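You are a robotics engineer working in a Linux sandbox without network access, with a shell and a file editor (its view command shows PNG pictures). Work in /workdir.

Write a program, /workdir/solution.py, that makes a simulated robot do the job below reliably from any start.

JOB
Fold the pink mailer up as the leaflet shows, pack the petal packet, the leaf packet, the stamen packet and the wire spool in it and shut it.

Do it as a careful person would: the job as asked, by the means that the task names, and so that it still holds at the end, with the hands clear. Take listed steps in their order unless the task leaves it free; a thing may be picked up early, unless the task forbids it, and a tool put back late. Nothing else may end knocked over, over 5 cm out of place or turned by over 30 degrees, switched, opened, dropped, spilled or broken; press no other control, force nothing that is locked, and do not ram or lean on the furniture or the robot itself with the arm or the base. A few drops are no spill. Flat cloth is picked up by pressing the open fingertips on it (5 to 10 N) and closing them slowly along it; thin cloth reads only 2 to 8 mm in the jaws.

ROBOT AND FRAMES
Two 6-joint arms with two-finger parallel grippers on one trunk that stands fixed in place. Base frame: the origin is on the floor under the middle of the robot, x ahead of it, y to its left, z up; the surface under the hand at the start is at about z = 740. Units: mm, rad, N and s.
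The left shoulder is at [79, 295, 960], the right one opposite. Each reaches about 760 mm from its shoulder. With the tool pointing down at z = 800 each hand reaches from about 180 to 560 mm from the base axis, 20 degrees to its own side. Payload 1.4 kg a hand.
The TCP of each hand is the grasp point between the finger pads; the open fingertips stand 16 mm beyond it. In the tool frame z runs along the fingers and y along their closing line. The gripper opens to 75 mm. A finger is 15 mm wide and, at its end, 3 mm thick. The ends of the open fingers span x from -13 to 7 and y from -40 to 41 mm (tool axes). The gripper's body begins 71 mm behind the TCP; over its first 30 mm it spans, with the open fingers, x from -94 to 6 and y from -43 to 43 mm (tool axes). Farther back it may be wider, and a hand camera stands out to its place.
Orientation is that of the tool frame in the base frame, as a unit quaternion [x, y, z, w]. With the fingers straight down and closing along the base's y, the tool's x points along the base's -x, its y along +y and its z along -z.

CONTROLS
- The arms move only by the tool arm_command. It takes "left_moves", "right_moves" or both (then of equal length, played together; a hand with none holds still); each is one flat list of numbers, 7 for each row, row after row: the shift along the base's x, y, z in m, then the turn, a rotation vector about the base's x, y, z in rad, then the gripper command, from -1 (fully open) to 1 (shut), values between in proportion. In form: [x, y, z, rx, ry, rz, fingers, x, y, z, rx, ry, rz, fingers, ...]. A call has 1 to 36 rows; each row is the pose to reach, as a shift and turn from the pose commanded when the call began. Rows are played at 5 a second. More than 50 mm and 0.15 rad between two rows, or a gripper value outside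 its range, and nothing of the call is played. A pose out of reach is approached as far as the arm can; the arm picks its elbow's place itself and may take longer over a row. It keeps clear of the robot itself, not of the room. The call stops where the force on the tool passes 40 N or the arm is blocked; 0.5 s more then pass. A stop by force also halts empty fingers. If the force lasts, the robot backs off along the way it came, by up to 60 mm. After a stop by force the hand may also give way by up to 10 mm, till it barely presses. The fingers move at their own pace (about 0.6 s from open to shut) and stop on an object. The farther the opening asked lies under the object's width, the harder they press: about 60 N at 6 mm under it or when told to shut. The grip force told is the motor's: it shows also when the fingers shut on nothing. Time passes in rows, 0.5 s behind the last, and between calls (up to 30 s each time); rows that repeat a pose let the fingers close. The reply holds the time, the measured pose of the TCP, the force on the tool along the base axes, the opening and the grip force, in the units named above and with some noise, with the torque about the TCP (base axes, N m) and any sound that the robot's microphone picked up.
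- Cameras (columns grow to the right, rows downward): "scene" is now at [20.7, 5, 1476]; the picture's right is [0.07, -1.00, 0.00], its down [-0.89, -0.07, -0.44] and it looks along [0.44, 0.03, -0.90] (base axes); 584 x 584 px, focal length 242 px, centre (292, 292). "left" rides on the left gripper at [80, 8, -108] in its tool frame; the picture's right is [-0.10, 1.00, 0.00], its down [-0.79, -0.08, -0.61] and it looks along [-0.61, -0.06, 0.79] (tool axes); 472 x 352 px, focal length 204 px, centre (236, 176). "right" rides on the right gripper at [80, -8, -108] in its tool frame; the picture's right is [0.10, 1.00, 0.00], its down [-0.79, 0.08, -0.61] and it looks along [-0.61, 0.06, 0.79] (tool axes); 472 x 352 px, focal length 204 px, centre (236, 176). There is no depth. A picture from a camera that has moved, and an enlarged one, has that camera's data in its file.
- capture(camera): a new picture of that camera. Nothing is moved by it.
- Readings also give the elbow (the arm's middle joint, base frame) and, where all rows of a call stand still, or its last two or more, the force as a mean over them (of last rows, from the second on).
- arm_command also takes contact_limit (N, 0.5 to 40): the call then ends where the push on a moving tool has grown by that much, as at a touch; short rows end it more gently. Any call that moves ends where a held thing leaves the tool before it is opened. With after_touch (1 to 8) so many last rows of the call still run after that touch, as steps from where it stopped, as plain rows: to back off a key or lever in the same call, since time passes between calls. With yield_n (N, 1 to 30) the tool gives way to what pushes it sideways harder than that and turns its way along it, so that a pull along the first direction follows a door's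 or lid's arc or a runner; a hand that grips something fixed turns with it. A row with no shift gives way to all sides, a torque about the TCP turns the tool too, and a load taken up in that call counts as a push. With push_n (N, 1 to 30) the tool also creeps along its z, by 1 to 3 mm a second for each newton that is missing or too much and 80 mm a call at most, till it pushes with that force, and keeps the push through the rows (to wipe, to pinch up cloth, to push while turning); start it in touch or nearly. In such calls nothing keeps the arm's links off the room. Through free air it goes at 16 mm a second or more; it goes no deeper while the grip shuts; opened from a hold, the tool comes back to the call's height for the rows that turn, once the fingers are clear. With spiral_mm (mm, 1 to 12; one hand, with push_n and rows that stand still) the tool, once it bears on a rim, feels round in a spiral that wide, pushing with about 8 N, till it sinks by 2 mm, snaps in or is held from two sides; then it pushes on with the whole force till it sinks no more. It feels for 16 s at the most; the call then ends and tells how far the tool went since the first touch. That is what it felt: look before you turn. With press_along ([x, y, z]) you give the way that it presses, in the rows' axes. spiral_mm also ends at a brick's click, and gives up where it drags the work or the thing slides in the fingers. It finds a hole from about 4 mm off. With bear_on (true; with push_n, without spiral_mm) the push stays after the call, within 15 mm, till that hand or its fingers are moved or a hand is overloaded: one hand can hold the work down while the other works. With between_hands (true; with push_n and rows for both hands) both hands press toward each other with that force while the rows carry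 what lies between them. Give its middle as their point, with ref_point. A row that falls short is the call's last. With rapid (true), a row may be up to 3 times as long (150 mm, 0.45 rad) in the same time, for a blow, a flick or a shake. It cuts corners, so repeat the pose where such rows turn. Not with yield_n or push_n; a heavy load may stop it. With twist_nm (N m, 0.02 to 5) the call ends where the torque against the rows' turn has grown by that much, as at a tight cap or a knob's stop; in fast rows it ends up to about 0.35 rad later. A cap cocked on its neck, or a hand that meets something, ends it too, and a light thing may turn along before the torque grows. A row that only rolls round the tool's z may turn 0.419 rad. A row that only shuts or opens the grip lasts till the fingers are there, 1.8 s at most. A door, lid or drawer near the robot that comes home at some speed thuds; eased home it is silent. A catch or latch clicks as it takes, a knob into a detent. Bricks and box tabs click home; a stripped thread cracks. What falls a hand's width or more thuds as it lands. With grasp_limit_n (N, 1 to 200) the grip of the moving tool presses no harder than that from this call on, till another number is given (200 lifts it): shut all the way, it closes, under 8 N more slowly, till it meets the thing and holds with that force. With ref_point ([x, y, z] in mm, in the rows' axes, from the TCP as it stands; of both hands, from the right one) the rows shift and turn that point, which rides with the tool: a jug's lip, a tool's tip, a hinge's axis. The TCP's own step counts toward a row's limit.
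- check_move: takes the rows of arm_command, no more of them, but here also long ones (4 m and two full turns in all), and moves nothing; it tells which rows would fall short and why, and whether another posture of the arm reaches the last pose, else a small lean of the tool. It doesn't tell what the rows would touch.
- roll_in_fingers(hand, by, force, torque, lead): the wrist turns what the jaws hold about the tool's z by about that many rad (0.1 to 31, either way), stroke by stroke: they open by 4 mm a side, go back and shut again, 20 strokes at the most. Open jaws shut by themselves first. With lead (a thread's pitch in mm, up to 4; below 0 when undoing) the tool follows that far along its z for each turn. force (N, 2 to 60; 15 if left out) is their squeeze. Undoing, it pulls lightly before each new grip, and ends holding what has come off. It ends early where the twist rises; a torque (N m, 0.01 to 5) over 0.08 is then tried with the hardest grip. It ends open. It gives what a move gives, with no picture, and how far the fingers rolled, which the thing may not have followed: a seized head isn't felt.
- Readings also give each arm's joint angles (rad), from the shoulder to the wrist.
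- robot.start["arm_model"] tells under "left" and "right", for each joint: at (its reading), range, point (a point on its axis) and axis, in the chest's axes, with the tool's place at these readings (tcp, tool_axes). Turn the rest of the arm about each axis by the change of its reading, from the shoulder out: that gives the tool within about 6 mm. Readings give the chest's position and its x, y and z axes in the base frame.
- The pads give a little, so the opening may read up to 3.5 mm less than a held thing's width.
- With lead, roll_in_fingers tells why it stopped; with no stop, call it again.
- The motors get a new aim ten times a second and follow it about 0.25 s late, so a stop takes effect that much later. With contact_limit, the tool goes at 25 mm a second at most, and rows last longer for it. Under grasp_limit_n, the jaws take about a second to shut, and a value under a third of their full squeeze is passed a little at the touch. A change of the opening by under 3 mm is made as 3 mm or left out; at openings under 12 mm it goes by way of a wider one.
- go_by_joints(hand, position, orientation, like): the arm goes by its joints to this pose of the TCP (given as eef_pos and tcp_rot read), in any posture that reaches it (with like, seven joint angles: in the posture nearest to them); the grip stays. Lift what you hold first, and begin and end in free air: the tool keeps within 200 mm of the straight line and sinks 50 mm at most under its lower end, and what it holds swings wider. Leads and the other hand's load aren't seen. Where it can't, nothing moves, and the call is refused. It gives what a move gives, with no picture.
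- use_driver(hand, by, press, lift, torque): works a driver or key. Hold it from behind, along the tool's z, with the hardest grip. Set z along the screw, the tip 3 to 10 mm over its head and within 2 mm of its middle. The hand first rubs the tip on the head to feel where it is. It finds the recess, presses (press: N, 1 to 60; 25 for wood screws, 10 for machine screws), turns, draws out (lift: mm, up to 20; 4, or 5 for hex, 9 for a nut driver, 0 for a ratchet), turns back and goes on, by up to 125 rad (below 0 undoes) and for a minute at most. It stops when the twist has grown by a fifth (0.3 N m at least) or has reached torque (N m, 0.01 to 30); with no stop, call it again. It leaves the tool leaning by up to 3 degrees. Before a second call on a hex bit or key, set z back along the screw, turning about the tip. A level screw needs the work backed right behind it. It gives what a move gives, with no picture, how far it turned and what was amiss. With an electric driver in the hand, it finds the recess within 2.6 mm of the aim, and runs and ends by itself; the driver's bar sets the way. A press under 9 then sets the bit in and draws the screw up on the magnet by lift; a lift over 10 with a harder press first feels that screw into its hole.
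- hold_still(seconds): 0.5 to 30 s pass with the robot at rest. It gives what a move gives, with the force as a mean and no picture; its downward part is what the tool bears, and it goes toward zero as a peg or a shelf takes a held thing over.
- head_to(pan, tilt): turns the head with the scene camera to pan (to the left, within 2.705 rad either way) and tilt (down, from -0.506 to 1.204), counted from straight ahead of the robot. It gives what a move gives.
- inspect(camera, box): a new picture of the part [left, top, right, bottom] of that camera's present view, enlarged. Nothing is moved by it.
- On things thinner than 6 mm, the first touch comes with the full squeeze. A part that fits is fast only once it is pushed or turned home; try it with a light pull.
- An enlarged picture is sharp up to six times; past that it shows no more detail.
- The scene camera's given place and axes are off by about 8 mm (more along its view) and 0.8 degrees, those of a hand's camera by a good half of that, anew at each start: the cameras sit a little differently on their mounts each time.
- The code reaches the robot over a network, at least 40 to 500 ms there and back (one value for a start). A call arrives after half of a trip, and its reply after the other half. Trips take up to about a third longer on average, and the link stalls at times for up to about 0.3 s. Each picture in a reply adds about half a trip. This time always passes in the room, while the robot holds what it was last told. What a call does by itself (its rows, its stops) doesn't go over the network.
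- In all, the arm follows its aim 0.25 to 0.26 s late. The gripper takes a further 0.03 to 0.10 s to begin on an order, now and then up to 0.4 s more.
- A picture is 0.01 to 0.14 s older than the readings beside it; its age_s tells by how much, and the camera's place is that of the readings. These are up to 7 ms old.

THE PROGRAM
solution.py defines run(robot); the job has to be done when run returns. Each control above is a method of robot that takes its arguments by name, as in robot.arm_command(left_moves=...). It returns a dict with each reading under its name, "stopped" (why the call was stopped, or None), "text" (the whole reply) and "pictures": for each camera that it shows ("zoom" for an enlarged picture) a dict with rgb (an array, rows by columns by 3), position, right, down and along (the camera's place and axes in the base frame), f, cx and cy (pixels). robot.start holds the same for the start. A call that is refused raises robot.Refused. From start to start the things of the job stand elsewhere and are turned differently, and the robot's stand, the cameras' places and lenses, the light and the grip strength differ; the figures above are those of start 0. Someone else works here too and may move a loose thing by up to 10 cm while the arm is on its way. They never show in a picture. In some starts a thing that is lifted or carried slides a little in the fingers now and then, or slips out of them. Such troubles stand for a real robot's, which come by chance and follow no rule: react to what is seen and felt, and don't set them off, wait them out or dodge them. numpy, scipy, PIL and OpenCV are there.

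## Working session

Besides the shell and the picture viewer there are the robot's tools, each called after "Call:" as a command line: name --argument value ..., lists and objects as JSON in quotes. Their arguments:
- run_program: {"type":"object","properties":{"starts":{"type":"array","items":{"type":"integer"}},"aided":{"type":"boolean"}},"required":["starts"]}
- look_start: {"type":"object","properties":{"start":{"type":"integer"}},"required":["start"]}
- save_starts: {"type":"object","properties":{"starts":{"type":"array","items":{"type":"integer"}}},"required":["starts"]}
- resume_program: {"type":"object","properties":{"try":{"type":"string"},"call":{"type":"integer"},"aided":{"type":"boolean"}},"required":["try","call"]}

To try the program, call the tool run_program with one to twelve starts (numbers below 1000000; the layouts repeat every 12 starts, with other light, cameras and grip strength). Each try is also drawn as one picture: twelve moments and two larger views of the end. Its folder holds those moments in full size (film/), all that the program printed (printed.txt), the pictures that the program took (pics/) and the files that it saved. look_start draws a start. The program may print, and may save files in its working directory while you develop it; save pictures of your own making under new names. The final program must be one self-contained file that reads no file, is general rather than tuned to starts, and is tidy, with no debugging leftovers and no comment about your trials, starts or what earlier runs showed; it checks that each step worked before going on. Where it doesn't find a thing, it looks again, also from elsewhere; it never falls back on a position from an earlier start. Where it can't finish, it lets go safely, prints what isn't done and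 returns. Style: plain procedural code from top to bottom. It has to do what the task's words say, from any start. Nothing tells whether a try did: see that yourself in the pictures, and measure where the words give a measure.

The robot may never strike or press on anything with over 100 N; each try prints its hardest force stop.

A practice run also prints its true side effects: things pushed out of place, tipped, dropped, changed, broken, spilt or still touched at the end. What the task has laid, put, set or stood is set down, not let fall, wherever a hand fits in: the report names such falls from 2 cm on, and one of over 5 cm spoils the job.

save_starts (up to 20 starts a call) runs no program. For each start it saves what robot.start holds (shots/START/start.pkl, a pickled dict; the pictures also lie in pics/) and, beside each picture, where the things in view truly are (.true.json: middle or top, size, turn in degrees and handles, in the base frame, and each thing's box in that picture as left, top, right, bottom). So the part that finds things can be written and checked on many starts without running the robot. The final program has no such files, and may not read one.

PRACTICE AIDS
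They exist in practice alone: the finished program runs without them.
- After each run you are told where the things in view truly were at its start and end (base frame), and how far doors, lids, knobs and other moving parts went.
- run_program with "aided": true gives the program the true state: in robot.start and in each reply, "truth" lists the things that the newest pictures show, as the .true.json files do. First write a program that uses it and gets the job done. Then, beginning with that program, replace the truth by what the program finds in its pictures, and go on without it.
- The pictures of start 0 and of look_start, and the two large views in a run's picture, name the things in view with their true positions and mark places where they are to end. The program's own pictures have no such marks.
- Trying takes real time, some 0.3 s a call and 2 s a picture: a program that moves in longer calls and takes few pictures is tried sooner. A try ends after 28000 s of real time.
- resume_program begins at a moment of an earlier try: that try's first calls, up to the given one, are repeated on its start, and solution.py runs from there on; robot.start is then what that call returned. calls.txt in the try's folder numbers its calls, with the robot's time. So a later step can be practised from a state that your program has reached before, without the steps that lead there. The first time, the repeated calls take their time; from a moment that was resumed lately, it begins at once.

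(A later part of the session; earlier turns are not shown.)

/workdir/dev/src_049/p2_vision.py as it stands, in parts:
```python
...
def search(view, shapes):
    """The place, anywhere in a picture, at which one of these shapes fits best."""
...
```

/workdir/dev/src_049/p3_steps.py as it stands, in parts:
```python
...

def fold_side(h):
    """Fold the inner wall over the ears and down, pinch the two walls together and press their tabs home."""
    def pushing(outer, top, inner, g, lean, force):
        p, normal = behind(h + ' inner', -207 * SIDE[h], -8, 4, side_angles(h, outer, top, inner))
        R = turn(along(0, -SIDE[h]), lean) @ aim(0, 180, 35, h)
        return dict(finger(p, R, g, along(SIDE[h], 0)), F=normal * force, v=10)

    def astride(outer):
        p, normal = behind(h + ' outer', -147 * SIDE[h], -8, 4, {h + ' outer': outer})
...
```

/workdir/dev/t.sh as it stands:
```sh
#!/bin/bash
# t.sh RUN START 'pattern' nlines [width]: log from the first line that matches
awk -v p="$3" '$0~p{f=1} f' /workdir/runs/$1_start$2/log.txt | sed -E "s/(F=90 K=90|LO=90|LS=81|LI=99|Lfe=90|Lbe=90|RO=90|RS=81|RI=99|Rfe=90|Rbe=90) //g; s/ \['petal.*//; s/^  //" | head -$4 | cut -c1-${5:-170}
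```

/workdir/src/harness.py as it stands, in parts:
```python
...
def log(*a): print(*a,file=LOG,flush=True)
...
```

View /workdir/v.png

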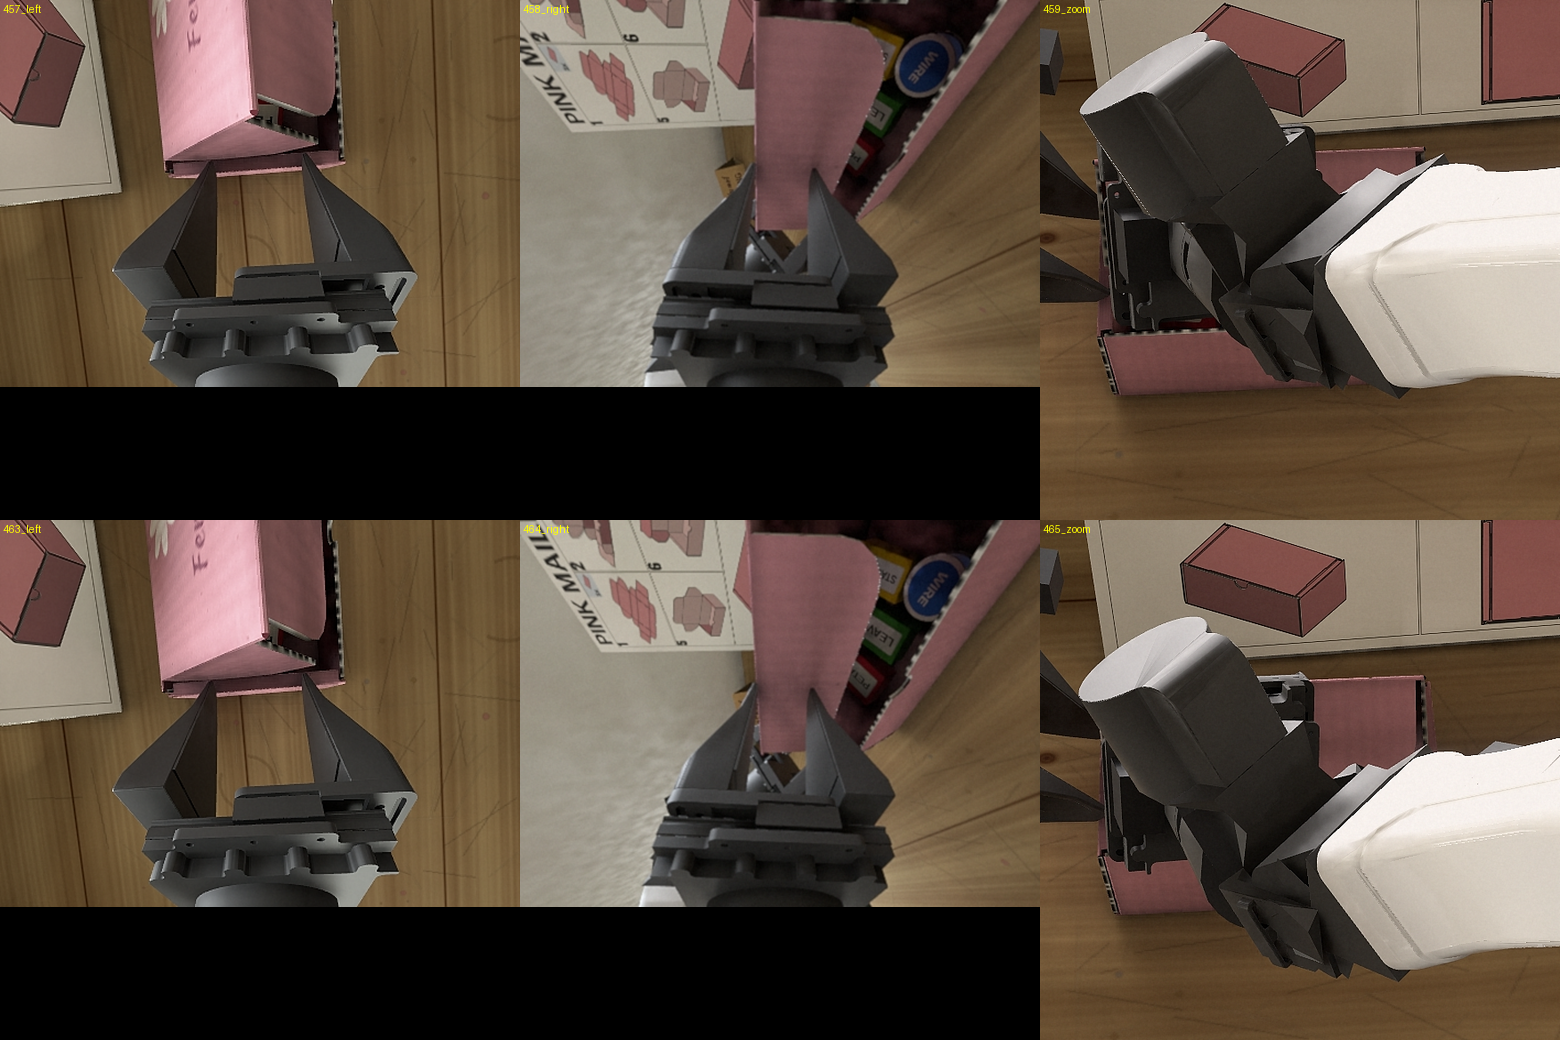

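```bash
cd /workdir && echo == 20; dev/t.sh 049 20 'STEP fold_tuck' 200 | grep LOOK | cut -c1-110; echo == 13; dev/t.sh 049 13 'STEP fold_tuck' 200 | grep LOOK | cut -c1-110 | head -2; echo == 23; dev/t.sh 049 23 'STEP fold_tuck' 200 | grep -vE "take_panel|carry|let_go|fold_tuck:" | sed 's/pein.*//' | cut -c1-150 | head -50
```

```text
== 20
LOOK #448 t=1351 lid=10 tuck=29 LW=-10 RW=-18 x=423 y=-4 b=-1 u0.045 | ERR tuck-35 lid+13 RW-7 LW-10 pein(-56,
LOOK #463 t=1410 lid=5 tuck=36 LW=-8 RW=-18 x=423 y=-1 b=-1 u0.036 | ERR tuck-33 lid+11 RW-7 LW-9 pein(-56,10,
LOOK #478 t=1466 lid=3 tuck=37 LW=-8 RW=-18 x=423 b=-1 u0.031 | ERR tuck-33 lid+11 RW-7 LW-9 pein(-56,10,12,-9
LOOK #493 t=1522 lid=3 tuck=37 LW=-10 RW=-18 x=424 y=-1 b=-1 u0.031 | ERR tuck-33 lid+11 RW-7 LW-10 pein(-56,9
LOOK #508 t=1579 lid=3 tuck=37 LW=-8 RW=-19 x=424 y=-2 b=-1 u0.031 | ERR tuck-33 lid+11 RW-8 LW-9 pein(-56,8,1
LOOK #523 t=1635 lid=2 tuck=38 LW=-8 RW=-18 x=423 y=-1 b=-1 u0.029 | ERR tuck-32 lid+10 RW-7 LW-9 pein(-57,7,1
LOOK #538 t=1691 lid=2 tuck=38 LW=-8 RW=-18 x=423 y=-2 b=-1 u0.029 | ERR tuck-33 lid+11 RW-7 LW-9 pein(-56,6,1
== 13
LOOK #393 t=1016 tuck=39 LW=4 RW=-8 x=422 u0.000 | ERR tuck-22 pein(-57,11,12,-10) lein(-5,7,11,-1) stin(42,22
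LOOK #408 t=1069 lid=-2 tuck=62 LW=2 RW=-10 x=422 y=-3 u0.000 | ERR  pein(-56,10,12,-10) lein(-5,8,11,-1) stin
== 23
STEP fold_tuck
#357 wait | 
LOOK #364 t=904 lid=2 tuck=36 LW=1 RW=-9 x=424 y=-1 u0.000 | ERR tuck-25 
STEP fold_tuck
#372 wait | y=-15
LOOK #379 t=955 lid=-2 tuck=63 LW=1 RW=-8 x=424 y=-3 b=-1 u0.000 | ERR  
STEP fold_wings
#382 fold_wings:19 l(-83,9,112) e(2,-3,-1) g2 f4 r(88,10,110) e(3,-2,-4) g2 f4 | RW=92 LW=90 x=536 y=-3 b=1
#383 fold_wings:19 l(-81,-4,96) e(5,-1,-0) g2 f4 r(87,-5,91) e(2,-3,-5) g2 f3 | x=532 b=-1
#384 fold_wings:20 l(-84,-4,97) e(2,-2,2) g2 f4 r(146,-43,128) e(1,-1,-2) g22 f5 | RW=83 lid=24 x=536 y=1 b=2
#385 fold_wings:21 r(21,3,166) e(1,1,7) g18 f8 | tuck=78
#386 fold_wings:23 l(-144,-43,126) e(0,-1,-4) g22 f5 | LW=83
#387 fold_wings:24 r(22,-40,120) e(2,-4,-4) g18 f6 | RW=88 lid=58 tuck=66 LW=88
#388 wait | 
#389 fold_wings:26 r(59,-36,198) e(-1,-0,-5) g18 f2 | lid=42 tuck=64
LOOK #391 t=1002 lid=46 tuck=-12 LW=88 RW=89 x=534 b=2 u0.000 | ERR tuck-76 y-2 
STEP fold_tuck
SETBACK the front wall is not between the jaws
LOOK #405 t=1027 lid=73 tuck=-11 LW=88 RW=89 x=550 y=74 b=1 u0.000 | ERR lid+30 tuck-75 y-3 
STEP fold_tuck
SETBACK the front wall is not between the jaws
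LOOK #419 t=1052 lid=74 tuck=-13 LW=88 RW=92 x=566 y=146 b=-1 u0.000 | ERR RW+5 lid+30 tuck-77 y-3 
STEP fold_tuck
SETBACK the front wall is not between the jaws
LOOK #433 t=1077 lid=74 tuck=-14 LW=88 RW=98 x=576 y=218 b=-3 u0.001 | ERR RW+10 lid+29 tuck-78 y-4 
STEP fold_tuck
SETBACK the front wall is not between the jaws
LOOK #447 t=1102 lid=74 tuck=-14 LW=88 RW=102 x=591 y=282 b=-3 u0.000 | ERR RW+14 lid+32 tuck-77 y-5 
STEP fold_tuck
NOTE 448 ['right hand out of reach, approached as far as the arm can: row 18 (row 18: the arm is stretched; short by 5.0 mm and 0.017 rad)']
SETBACK a move fell short
LOOK #460 t=1123 lid=44 tuck=69 LW=88 RW=90 x=592 y=282 b=-3 u0.000 | ERR tuck+6 y-5 
STEP shut_lid
#461 shut_lid:15 l(-89,-3,62) e(3,-3,-7) g56 f20 STRETCH0.3 r(2,-53,173) e(2,-3,6) g36 f5 STRETCH0.3 | x=588 y=274 b=2
#462 shut_lid:15 l(-95,12,87) e(-4,12,18) g56 f26 STRETCH0.3 r(2,-47,182) e(2,-3,28) g36 f3 STRETCH0.3 | 
#463 shut_lid:20 r(9,-35,118) e(9,-11,-4) g36 f5 STRETCH0.3 | lid=46 tuck=99
#464 shut_lid:21 r(16,-40,76) e(16,-2,-9) g33 f3 STRETCH0.3 | lid=60 tuck=110
NOTE 465 ['stopped in row 15 (right hand): the arm was blocked (hand on something outside); the commanded pose is now the measured one']
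#465 shut_lid:22 r(11,-53,47) e(11,0,5) g60 f2 STRETCH0.3 | lid=82 tuck=97
SETBACK stopped in row 15 (right hand): the arm was blocked (hand on something outside); the commanded pose is now the measured one
LOOK #479 t=1169 lid=89 tuck=82 LW=88 RW=100 x=583 y=266 b=4 u0.000 | ERR RW+12 lid+5 tuck-13 y-5 
END t=1169 RW=88 lid=84 K=91 F=89 tuck=95 RS=80 RI=100 LI=98 LW=89 x=584 y=271 b=4 
```

```bash
cd /workdir && grep -E "things|hand sees|^STEP" runs/049_start12/log.txt | head -14 | cut -c1-200; grep -E "things" runs/049_start12/log.txt | cut -c1-30 | uniq | head; echo == 21; grep -B7 -A6 "left the tool" runs/049_start21/log.txt | cut -c1-170 | head -24; for s in 19 20; do grep -B1 "STEP park wire" runs/049_start$s/log.txt | tail -2 | cut -c1-60; done
```

```text
STEP calibrate
  things pe(397,399,79) le(500,308,139) st(288,-336,123) wi(456,-325,25) | true pe(394,403,9,81) le(499,312,8,-40) st(291,-343,8,-57) wi(460,-330,8,-89)
STEP park petal packet
  hand sees pe (397,403,82) | true pe(394,403,9,81)
  things pe(361,434,1) le(499,309,138) st(288,-336,123) wi(456,-325,17) | true pe(358,440,9,0) le(499,312,8,-40) st(291,-343,8,-57) wi(460,-330,8,-89)
STEP park stamen packet
  hand sees st (291,-342,123) | true st(291,-343,8,-57)
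  things pe(361,434,1) le(500,309,138) st(364,-435,0) wi(456,-325,19) | true pe(358,440,9,0) le(499,312,8,-40) st(367,-441,8,1) wi(460,-330,8,-89)
STEP park wire spool
  hand sees wi (457,-328,-13) | true wi(460,-330,8,-89)
  things pe(361,434,1) le(500,309,138) st(364,-435,0) wi(468,-435,-13) | true pe(358,440,9,0) le(499,312,8,-40) st(367,-441,8,1) wi(472,-440,8,-60)
STEP park leaf packet
  hand sees le (501,309,140) | true le(499,312,8,-40)
  things pe(361,434,1) le(467,442,3) st(364,-435,0) wi(468,-435,-13) | true pe(358,440,9,0) le(465,447,8,1) st(367,-441,8,1) wi(472,-440,8,-60)
  things pe(397,399,79) le(500
  things pe(361,434,1) le(499,
  things pe(361,434,1) le(500,
  things pe(361,434,1) le(467,
  things pe(361,434,1) le(468,
  things pe(361,434,0) le(467,
  things pe(299,433,0) le(467,
  things pe(366,436,1) le(467,
  things le(467,442,3) st(364,
  things st(364,-435,-1) wi(46
== 21
STEP shut_lid
  #395 shut_lid:15 l(-92,0,72) e(-0,0,3) g56 f26 r(-0,-64,89) e(-0,-1,1) g36 f6 | tuck=68 x=552
  #396 shut_lid:20 r(7,-23,115) e(7,1,-6) g36 f8 | lid=56 tuck=92 x=565 y=-6 b=12
  #397 shut_lid:21 r(6,-34,87) e(6,4,2) g33 f4 | lid=72 tuck=84
  #398 shut_lid:22 r(2,-51,50) e(2,2,8) g61 f12 | lid=86 tuck=52
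  #399 shut_lid:23 l(-121,-3,105) e(0,-3,-4) g56 f3 | 
  #400 wait | 
  NOTE 401 ['stopped in row 8 (right hand): the held thing left the tool; the commanded pose is now the measured one']
  #401 shut_lid:25 r(8,-67,58) e(-22,6,-68) g60 f0 | lid=75 x=572
SETBACK stopped in row 8 (right hand): the held thing left the tool; the commanded pose is now the measured one
  #404 let_go:9 l(-123,-2,107) e(-0,-0,-0) g75 f3 | 
  #405 let_go:10 l(-162,0,179) e(0,2,-2) g75 f3 | 
  #406 let_go:9 r(8,-67,57) e(0,0,0) g75 f1 | 
  #407 let_go:10 r(25,-117,117) e(1,0,-2) g75 f4 | 
  #410 let_go:12 l(-162,0,181) e(1,-0,-1) g75 f1 | 
  #412 let_go:12 r(26,-119,166) e(1,0,-2) g75 f2 | 
  things wi(653,-413,28) | true pein(-56,8,12,-5) lein(-3,9,
STEP park wire spool
  things wi(215,-441,1) | true pein(-57,13,12,-8) lein(-5,8,
STEP park wire spool
```

```bash
cd /workdir && f(){ dev/t.sh 049 $1 "$2" 400 | grep -E "fold_side:|press_side:[0-9]* .*[=]|NOTE|LOOK|STEP" | sed -E 's/^#[0-9]+ //; s/fold_side/fs/; s/ [lr]\((-?3[0-9]|-?4[0-9]),-[56][0-9],[23][0-9]\) e\([^)]*\) g2 f[0-9]+//; s/LOOK #[0-9]+ t=[0-9]+ .*(u0[.0-9]+)/LOOK \1/; s/NOTE [0-9]+ //' | grep -vE "^fs:(3[5-9]|4[0-9]).*\| $" | head -$3 | cut -c1-120; }; echo == 17; f 17 'STEP fold_side' 52; echo == 14;  f 14 'STEP fold_side' 10
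```

```text
== 17
STEP fs right
fs:23 r(205,-19,47) e(-1,-2,-2) g53 f3 | 
fs:27 r(79,-13,62) e(1,2,0) g53 f5 | RI=11 Rbe=89 RO=87 RS=90
fs:28 r(91,-9,30) e(-1,-1,2) g26 f5 | Rfe=89 RI=64 RO=89 RS=98
fs:29 r(94,-9,33) e(-1,-1,-1) g9 f6 | RI=111 RS=69
fs:33 r(87,-6,32) e(-8,2,1) g11 f15 | RI=106
fs:34 r(94,-48,89) e(-1,-0,1) g40 f5 | 
LOOK u0.000 | ERR  
STEP press_side right
LOOK u0.000 | ERR  
STEP right_lid right
LOOK u0.001 | ERR RI+44 RW-4 RO+8 RS-46 x-2 
STEP fs right
fs:23 r(114,-17,51) e(0,-1,-2) g53 f4 | RI=63 RS=53
fs:27 r(72,-13,51) e(-4,2,1) g53 f5 | RO=90
fs:28 r(95,-11,27) e(3,-3,-2) g26 f3 | RI=96 RS=75
fs:29 r(95,-11,27) e(-0,-3,-7) g9 f5 | RI=110 RS=70
fs:33 r(90,-6,35) e(-5,2,4) g9 f23 | x=413
fs:34 r(94,-48,89) e(-1,1,1) g40 f3 | K=85 RI=64 Rbe=86 RO=52 RS=50
fs:35 l(-84,-62,97) e(1,2,2) g57 f3 | F=82
LOOK u0.000 | ERR RI+25 RS-17 
STEP right_lid right
LOOK u0.000 | ERR RI+25 RO+4 RS-21 
STEP fs right
fs:23 r(114,-16,49) e(-0,-1,-1) g53 f4 | RS=52
fs:27 r(72,-12,50) e(-3,3,1) g53 f6 | RO=90
fs:28 r(95,-13,25) e(3,-5,-3) g26 f5 | RI=97 RS=75
fs:29 r(95,-12,26) e(-0,-4,-8) g9 f5 | RI=109 RS=71
fs:33 r(89,-8,34) e(-6,0,3) g9 f20 | 
fs:34 r(95,-48,89) e(-0,0,0) g40 f4 | RI=65 Rbe=86 RO=52 RS=50
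fs:35 l(-86,-64,96) e(-0,1,0) g57 f3 | F=82
LOOK u0.001 | ERR RI+40 RO+4 RS-24 
STEP right_lid right
LOOK u0.001 | ERR RI+35 RO+6 RS-34 
STEP fs right
fs:23 r(111,-18,50) e(0,-1,-1) g53 f4 | 
fs:27 r(71,-14,49) e(-1,3,0) g53 f5 | RO=90
fs:28 r(95,-11,27) e(4,-3,-2) g26 f4 | RI=97 RS=74
fs:29 r(95,-11,27) e(-0,-3,-7) g9 f6 | RI=112 RS=68
fs:33 r(89,-10,31) e(-6,-2,0) g9 f20 | RI=107 RS=73
fs:34 r(95,-48,88) e(-0,-0,-0) g40 f3 | 
LOOK u0.000 | ERR  
STEP press_side right
['heard: click, click']
press_side:5 r(90,-20,66) e(-3,-0,1) g16 f15 | K=87 RS=80
LOOK u0.000 | ERR  
STEP raise_side left
LOOK u0.000 | ERR  
STEP fs left
fs:23 l(-207,-10,47) e(-0,-3,-2) g52 f2 | 
fs:27 l(-80,-2,65) e(-1,5,3) g52 f3 | LS=89 LO=88 LI=11 Lfe=89
fs:28 l(-90,-2,35) e(2,6,6) g26 f4 | LS=99 LI=61
== 14
STEP fs right
fs:23 r(205,-15,48) e(0,-2,-1) g53 f3 | 
fs:27 r(77,-11,63) e(-0,3,1) g53 f4 | RO=88 RS=90 RI=11 Rfe=89
fs:28 r(88,-7,30) e(-3,1,1) g26 f5 | RS=94 RI=68
fs:29 r(93,-9,31) e(-2,-1,-3) g9 f7 | RS=69 RI=111 x=406
['heard: click, click']
fs:33 r(91,-5,29) e(-4,3,-2) g10 f14 | RS=80 RI=100
fs:34 r(96,-47,89) e(1,1,0) g40 f4 | 
LOOK u0.000 | ERR K+6 
STEP raise_side left
```

```bash
cd /workdir && cat > dev/w.py <<'EOF'
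import re,sys,glob
# w.py RUN: one line per fold_side / press_side
for f in sorted(glob.glob('/workdir/runs/%s_start*/log.txt'%sys.argv[1])):
    st={}; cur=None; out=[]
    for l in open(f):
        if l.startswith('STEP'):
            if cur: print(cur+' => O%d S%d I%d'%tuple(st.get(s+k,0) for k in 'OSI'))
            w=l.split(); cur=None
            if w[1] in('fold_side','press_side'):
                s=w[2][0].upper(); cur='%s %s%s'%(f.split('start')[1][:-8],w[1][0],s)
                if w[1][0]=='f': cur+=' K%d F%d e%d/%d'%tuple(st.get(k,0) for k in('K','F',s+'fe',s+'be'))
        elif l.startswith('  #'):
            for k,v in re.findall(r'(\w+)=(-?\d+)',l.split('|')[1]): st[k]=int(v)
            m=re.search(r'(fold_side|press_side):(\d+) [lr]\((\S+)\) e\((\S+)\) g(\d+) f(\d+)',l)
            if cur and m and (m[1][0]=='f' and m[2] in sys.argv[2].split(',') or m[1][0]=='p' and m[2]=='5'):
                p=[abs(int(x)) for x in m[3].split(',')]
                cur+=' |%d,%d g%s f%s S%d I%d'%(p[0],p[2],m[5],m[6],st.get(s+'S',0),st.get(s+'I',0))
        elif 'click' in l and cur: cur+=' C'*l.count('click')
    if cur: print(cur)
EOF
python3 dev/w.py 049 28,29,33
```

```text
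12 fR K86 F82 e90/87 |88,30 g26 f5 S96 I66 |93,32 g9 f6 S73 I107 |90,35 g9 f22 S75 I107 => O89 S75 I104
12 pR C C |90,68 g16 f14 S81 I99 => O89 S81 I99
12 fL K88 F88 e86/90 |90,32 g26 f5 S99 I60 |95,34 g9 f5 S69 I111 C C |91,33 g10 f16 S80 I100 => O90 S80 I100
13 fR K87 F82 e90/87 |89,31 g26 f5 S97 I65 |93,32 g9 f7 S73 I107 |90,37 g9 f23 S75 I105 => O89 S75 I105
13 pR C C |90,69 g16 f14 S80 I99 => O89 S80 I99
13 fL K88 F88 e88/87 |91,34 g26 f6 S99 I60 |91,35 g15 f5 S78 I90 => O51 S51 I47
13 fL K88 F88 e88/87 |93,28 g26 f4 S83 I84 |95,29 g9 f7 S70 I110 |91,35 g9 f21 S75 I105 => O90 S75 I105
13 pL C C |90,67 g16 f13 S81 I99 => O90 S81 I99
14 fR K86 F81 e84/91 |88,30 g26 f5 S94 I68 |93,31 g9 f7 S69 I111 C C |91,29 g10 f14 S80 I100 => O90 S80 I100
14 fL K88 F88 e90/84 |89,30 g26 f4 S98 I60 |95,33 g9 f5 S69 I111 C C |89,21 g10 f9 S82 I98 => O90 S82 I98
15 fR K87 F81 e87/87 |87,31 g26 f5 S96 I65 |92,34 g9 f5 S70 I110 |88,36 g9 f22 S70 I110 => O51 S52 I64
15 fR K87 F81 e87/87 |93,28 g26 f5 S75 I97 |92,28 g9 f6 S69 I111 C C |87,30 g10 f15 S80 I100 => O90 S80 I100
15 fL K88 F88 e89/87 |88,35 g26 f5 S98 I57 |93,35 g9 f6 S69 I111 |86,32 g11 f13 S69 I107 => O89 S69 I107
15 pL |90,66 g16 f14 S69 I107 => O89 S69 I107
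15 fL K88 F88 e89/89 |95,26 g26 f5 S74 I97 |94,27 g9 f6 S69 I111 C C |88,29 g10 f14 S80 I100 => O89 S80 I100
16 fR K86 F81 e86/85 |90,33 g26 f5 S94 I68 |93,33 g9 f6 S70 I111 |91,38 g9 f20 S72 I108 => O89 S72 I106
16 pR C C |91,67 g16 f14 S81 I98 => O89 S81 I98
16 fL K88 F88 e87/88 |89,35 g26 f5 S98 I57 |91,35 g16 f5 S82 I84 => O51 S51 I45
16 fL K88 F88 e87/88 |93,32 g26 f4 S86 I79 |96,32 g9 f5 S72 I108 |91,35 g9 f23 S78 I102 => O90 S78 I102
16 pL C C |93,65 g16 f12 S80 I99 => O90 S80 I99
17 fR K87 F82 e92/86 |91,30 g26 f5 S98 I64 |94,33 g9 f6 S69 I111 |87,32 g11 f15 S69 I106 => O89 S69 I106
17 pR |90,67 g16 f15 S69 I106 => O89 S69 I106
17 fR K88 F82 e89/86 |95,27 g26 f3 S75 I96 |95,27 g9 f5 S70 I110 |90,35 g9 f23 S70 I110 => O52 S50 I64
17 fR K87 F82 e89/86 |95,25 g26 f5 S75 I97 |95,26 g9 f5 S71 I109 |89,34 g9 f20 S71 I109 => O52 S50 I65
17 fR K88 F82 e89/86 |95,27 g26 f4 S74 I97 |95,27 g9 f6 S68 I112 |89,31 g9 f20 S73 I107 => O90 S73 I107
17 pR C C |90,66 g16 f15 S80 I99 => O90 S80 I99
17 fL K87 F88 e86/89 |90,35 g26 f4 S99 I61 |94,35 g9 f5 S69 I111 C C |92,36 g10 f17 S81 I100 => O88 S81 I100
18 fR K87 F81 e89/86 |89,30 g26 f4 S92 I69 |93,31 g9 f6 S70 I111 |91,31 g11 f16 S70 I107 => O89 S70 I107
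18 pR |90,68 g16 f14 S70 I107 => O89 S70 I107
18 fR K87 F81 e89/86 |93,29 g26 f4 S75 I96 |92,28 g9 f7 S69 I111 |90,23 g10 f11 S69 I109 => O52 S49 I65
18 fR K85 F81 e89/86 |93,28 g26 f4 S74 I97 |93,26 g9 f7 S73 I108 |90,32 g9 f18 S73 I108 => O90 S73 I108
18 pR C C |89,68 g16 f14 S80 I99 => O90 S80 I99
18 fL K87 F89 e85/88 |89,35 g26 f5 S99 I56 |91,35 g16 f5 S83 I83 => O51 S52 I44
18 fL K87 F89 e86/88 |92,31 g26 f4 S88 I76 |95,32 g9 f7 S69 I111 |90,29 g12 f14 S69 I105 => O52 S52 I61
18 fL K87 F89 e86/88 |95,29 g26 f4 S77 I92 |95,28 g9 f6 S69 I111 |91,25 g10 f12 S69 I109 => O90 S69 I109
18 pL |92,66 g16 f15 S69 I109 => O90 S69 I109
18 pL |92,66 g16 f16 S69 I109 => O90 S69 I109
18 pL |92,66 g16 f16 S69 I109 => O90 S69 I109
18 fL K87 F89 e90/88 |97,27 g26 f4 S69 I109 |94,26 g9 f2 S76 I104 C C |90,33 g10 f17 S80 I100 => O90 S80 I100
19 fR K84 F81 e87/87 |89,31 g26 f5 S87 I74 |94,31 g9 f7 S72 I108 |87,35 g9 f19 S72 I108 => O51 S48 I64
19 fR K86 F81 e87/87 |94,27 g26 f4 S74 I98 |94,26 g9 f5 S72 I108 |88,34 g9 f21 S72 I108 => O90 S72 I106
19 pR C C |90,67 g16 f15 S80 I99 => O90 S80 I99
19 fL K88 F88 e89/87 |88,35 g26 f6 S98 I60 |90,35 g12 f3 S70 I103 |85,34 g14 f14 S74 I98 => O51 S52 I56
19 fL K88 F88 e89/87 |94,27 g27 f4 S78 I92 |95,28 g9 f6 S75 I105 |90,34 g9 f22 S78 I102 => O90 S78 I102
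19 pL C C |91,66 g16 f13 S80 I99 => O90 S80 I99
20 fR K87 F82 e90/88 |89,32 g26 f5 S95 I67 |93,32 g9 f7 S70 I110 |90,28 g12 f13 S70 I106 => O89 S70 I106
20 pR |92,70 g16 f17 S70 I106 => O89 S70 I106
20 fR K86 F82 e90/87 |93,27 g27 f5 S76 I95 |93,26 g9 f5 S69 I111 |91,32 g9 f20 S72 I108 => O90 S72 I106
20 pR C C |91,69 g16 f16 S80 I99 => O90 S80 I99
20 fL K88 F88 e90/89 |87,36 g26 f5 S98 I57 |90,35 g12 f4 S71 I101 |87,36 g14 f15 S76 I95 => O51 S52 I54
20 fL K88 F88 e90/90 |93,28 g26 f4 S79 I90 |93,28 g9 f6 S69 I111 |88,27 g11 f12 S69 I108 => O90 S69 I108
20 pL |90,67 g16 f15 S69 I108 => O90 S69 I108
20 pL |90,68 g16 f15 S69 I108 => O90 S69 I108
20 fL K88 F88 e90/90 |98,25 g26 f3 S69 I108 |94,24 g9 f5 S77 I104 |90,37 g9 f21 S78 I102 => O90 S78 I102
20 pL C C |90,66 g16 f14 S80 I99 => O90 S80 I99
21 fR K87 F82 e90/87 |89,32 g26 f5 S97 I64 |93,34 g9 f6 S72 I109 |91,38 g9 f21 S72 I109 => O89 S74 I106
21 pR C C |90,68 g16 f14 S80 I99 => O89 S80 I99
21 fL K88 F89 e86/88 |90,31 g26 f4 S98 I62 |94,32 g8 f6 S69 I111 C C |93,30 g10 f14 S82 I98 => O88 S82 I98
22 fR K86 F81 e91/90 |90,30 g27 f6 S98 I63 |95,30 g8 f7 S69 I111 |92,26 g11 f11 S69 I109 => O90 S69 I109
22 pR |92,71 g16 f16 S69 I109 => O90 S69 I109
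22 fR K86 F81 e89/90 |94,27 g26 f4 S75 I96 |94,26 g8 f4 S72 I109 |91,31 g9 f18 S72 I109 => O90 S74 I106
22 pR C C |91,70 g16 f16 S80 I99 => O90 S80 I99
22 fL K88 F90 e87/88 |87,35 g26 f5 S98 I55 |91,34 g15 f3 S81 I86 => O51 S51 I46
22 fL K88 F90 e87/89 |92,30 g26 f4 S85 I82 |94,30 g8 f8 S70 I110 |91,36 g9 f23 S78 I103 => O90 S78 I103
22 pL C C |90,65 g16 f13 S80 I99 => O90 S80 I99
23 fR K85 F82 e89/87 |88,32 g27 f6 S93 I69 |92,33 g9 f6 S70 I110 C C |87,34 g10 f17 S81 I100 => O90 S81 I100
23 fL K88 F90 e89/87 |89,33 g26 f5 S98 I61 |94,34 g9 f6 S69 I111 C C |89,33 g10 f15 S81 I99 => O89 S81 I99
```

```bash
cd /workdir; ls; wc -l src/*.py; cat src/b.sh src/mk.sh
```

```text
__pycache__
dev
pics
runs
shots
show_true.py
solution.py
src
start0
v.png
    5 src/ed.py
  105 src/harness.py
  364 src/p1_core.py
  403 src/p2_vision.py
  466 src/p3_steps.py
  123 src/p4_things.py
  146 src/p5_main.py
   20 src/t_open.py
 1632 total
#!/bin/bash
# b.sh ['dev python code'] [RUN CALL]: dev build
cd /workdir/src; cat p1_core.py p2_vision.py p3_steps.py p4_things.py p5_main.py harness.py > ../solution.py
echo "$1" >> ../solution.py
if [ -n "$2" ]; then python3 -c "
import pickle,glob;d=pickle.load(open(glob.glob('/workdir/runs/$2/rec.pkl')[0],'rb'))['states'];print('DEV[\"resume\"]=%r'%d[$3])" >> ../solution.py; fi
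python3 -m pyflakes ../solution.py 2>/dev/null | grep -v redefinition | head; python3 -m py_compile ../solution.py
#!/bin/bash
cd /workdir/src; cat "$@" > ../solution.py
resume: state of LOOK #n -> resume_program call n-1
```

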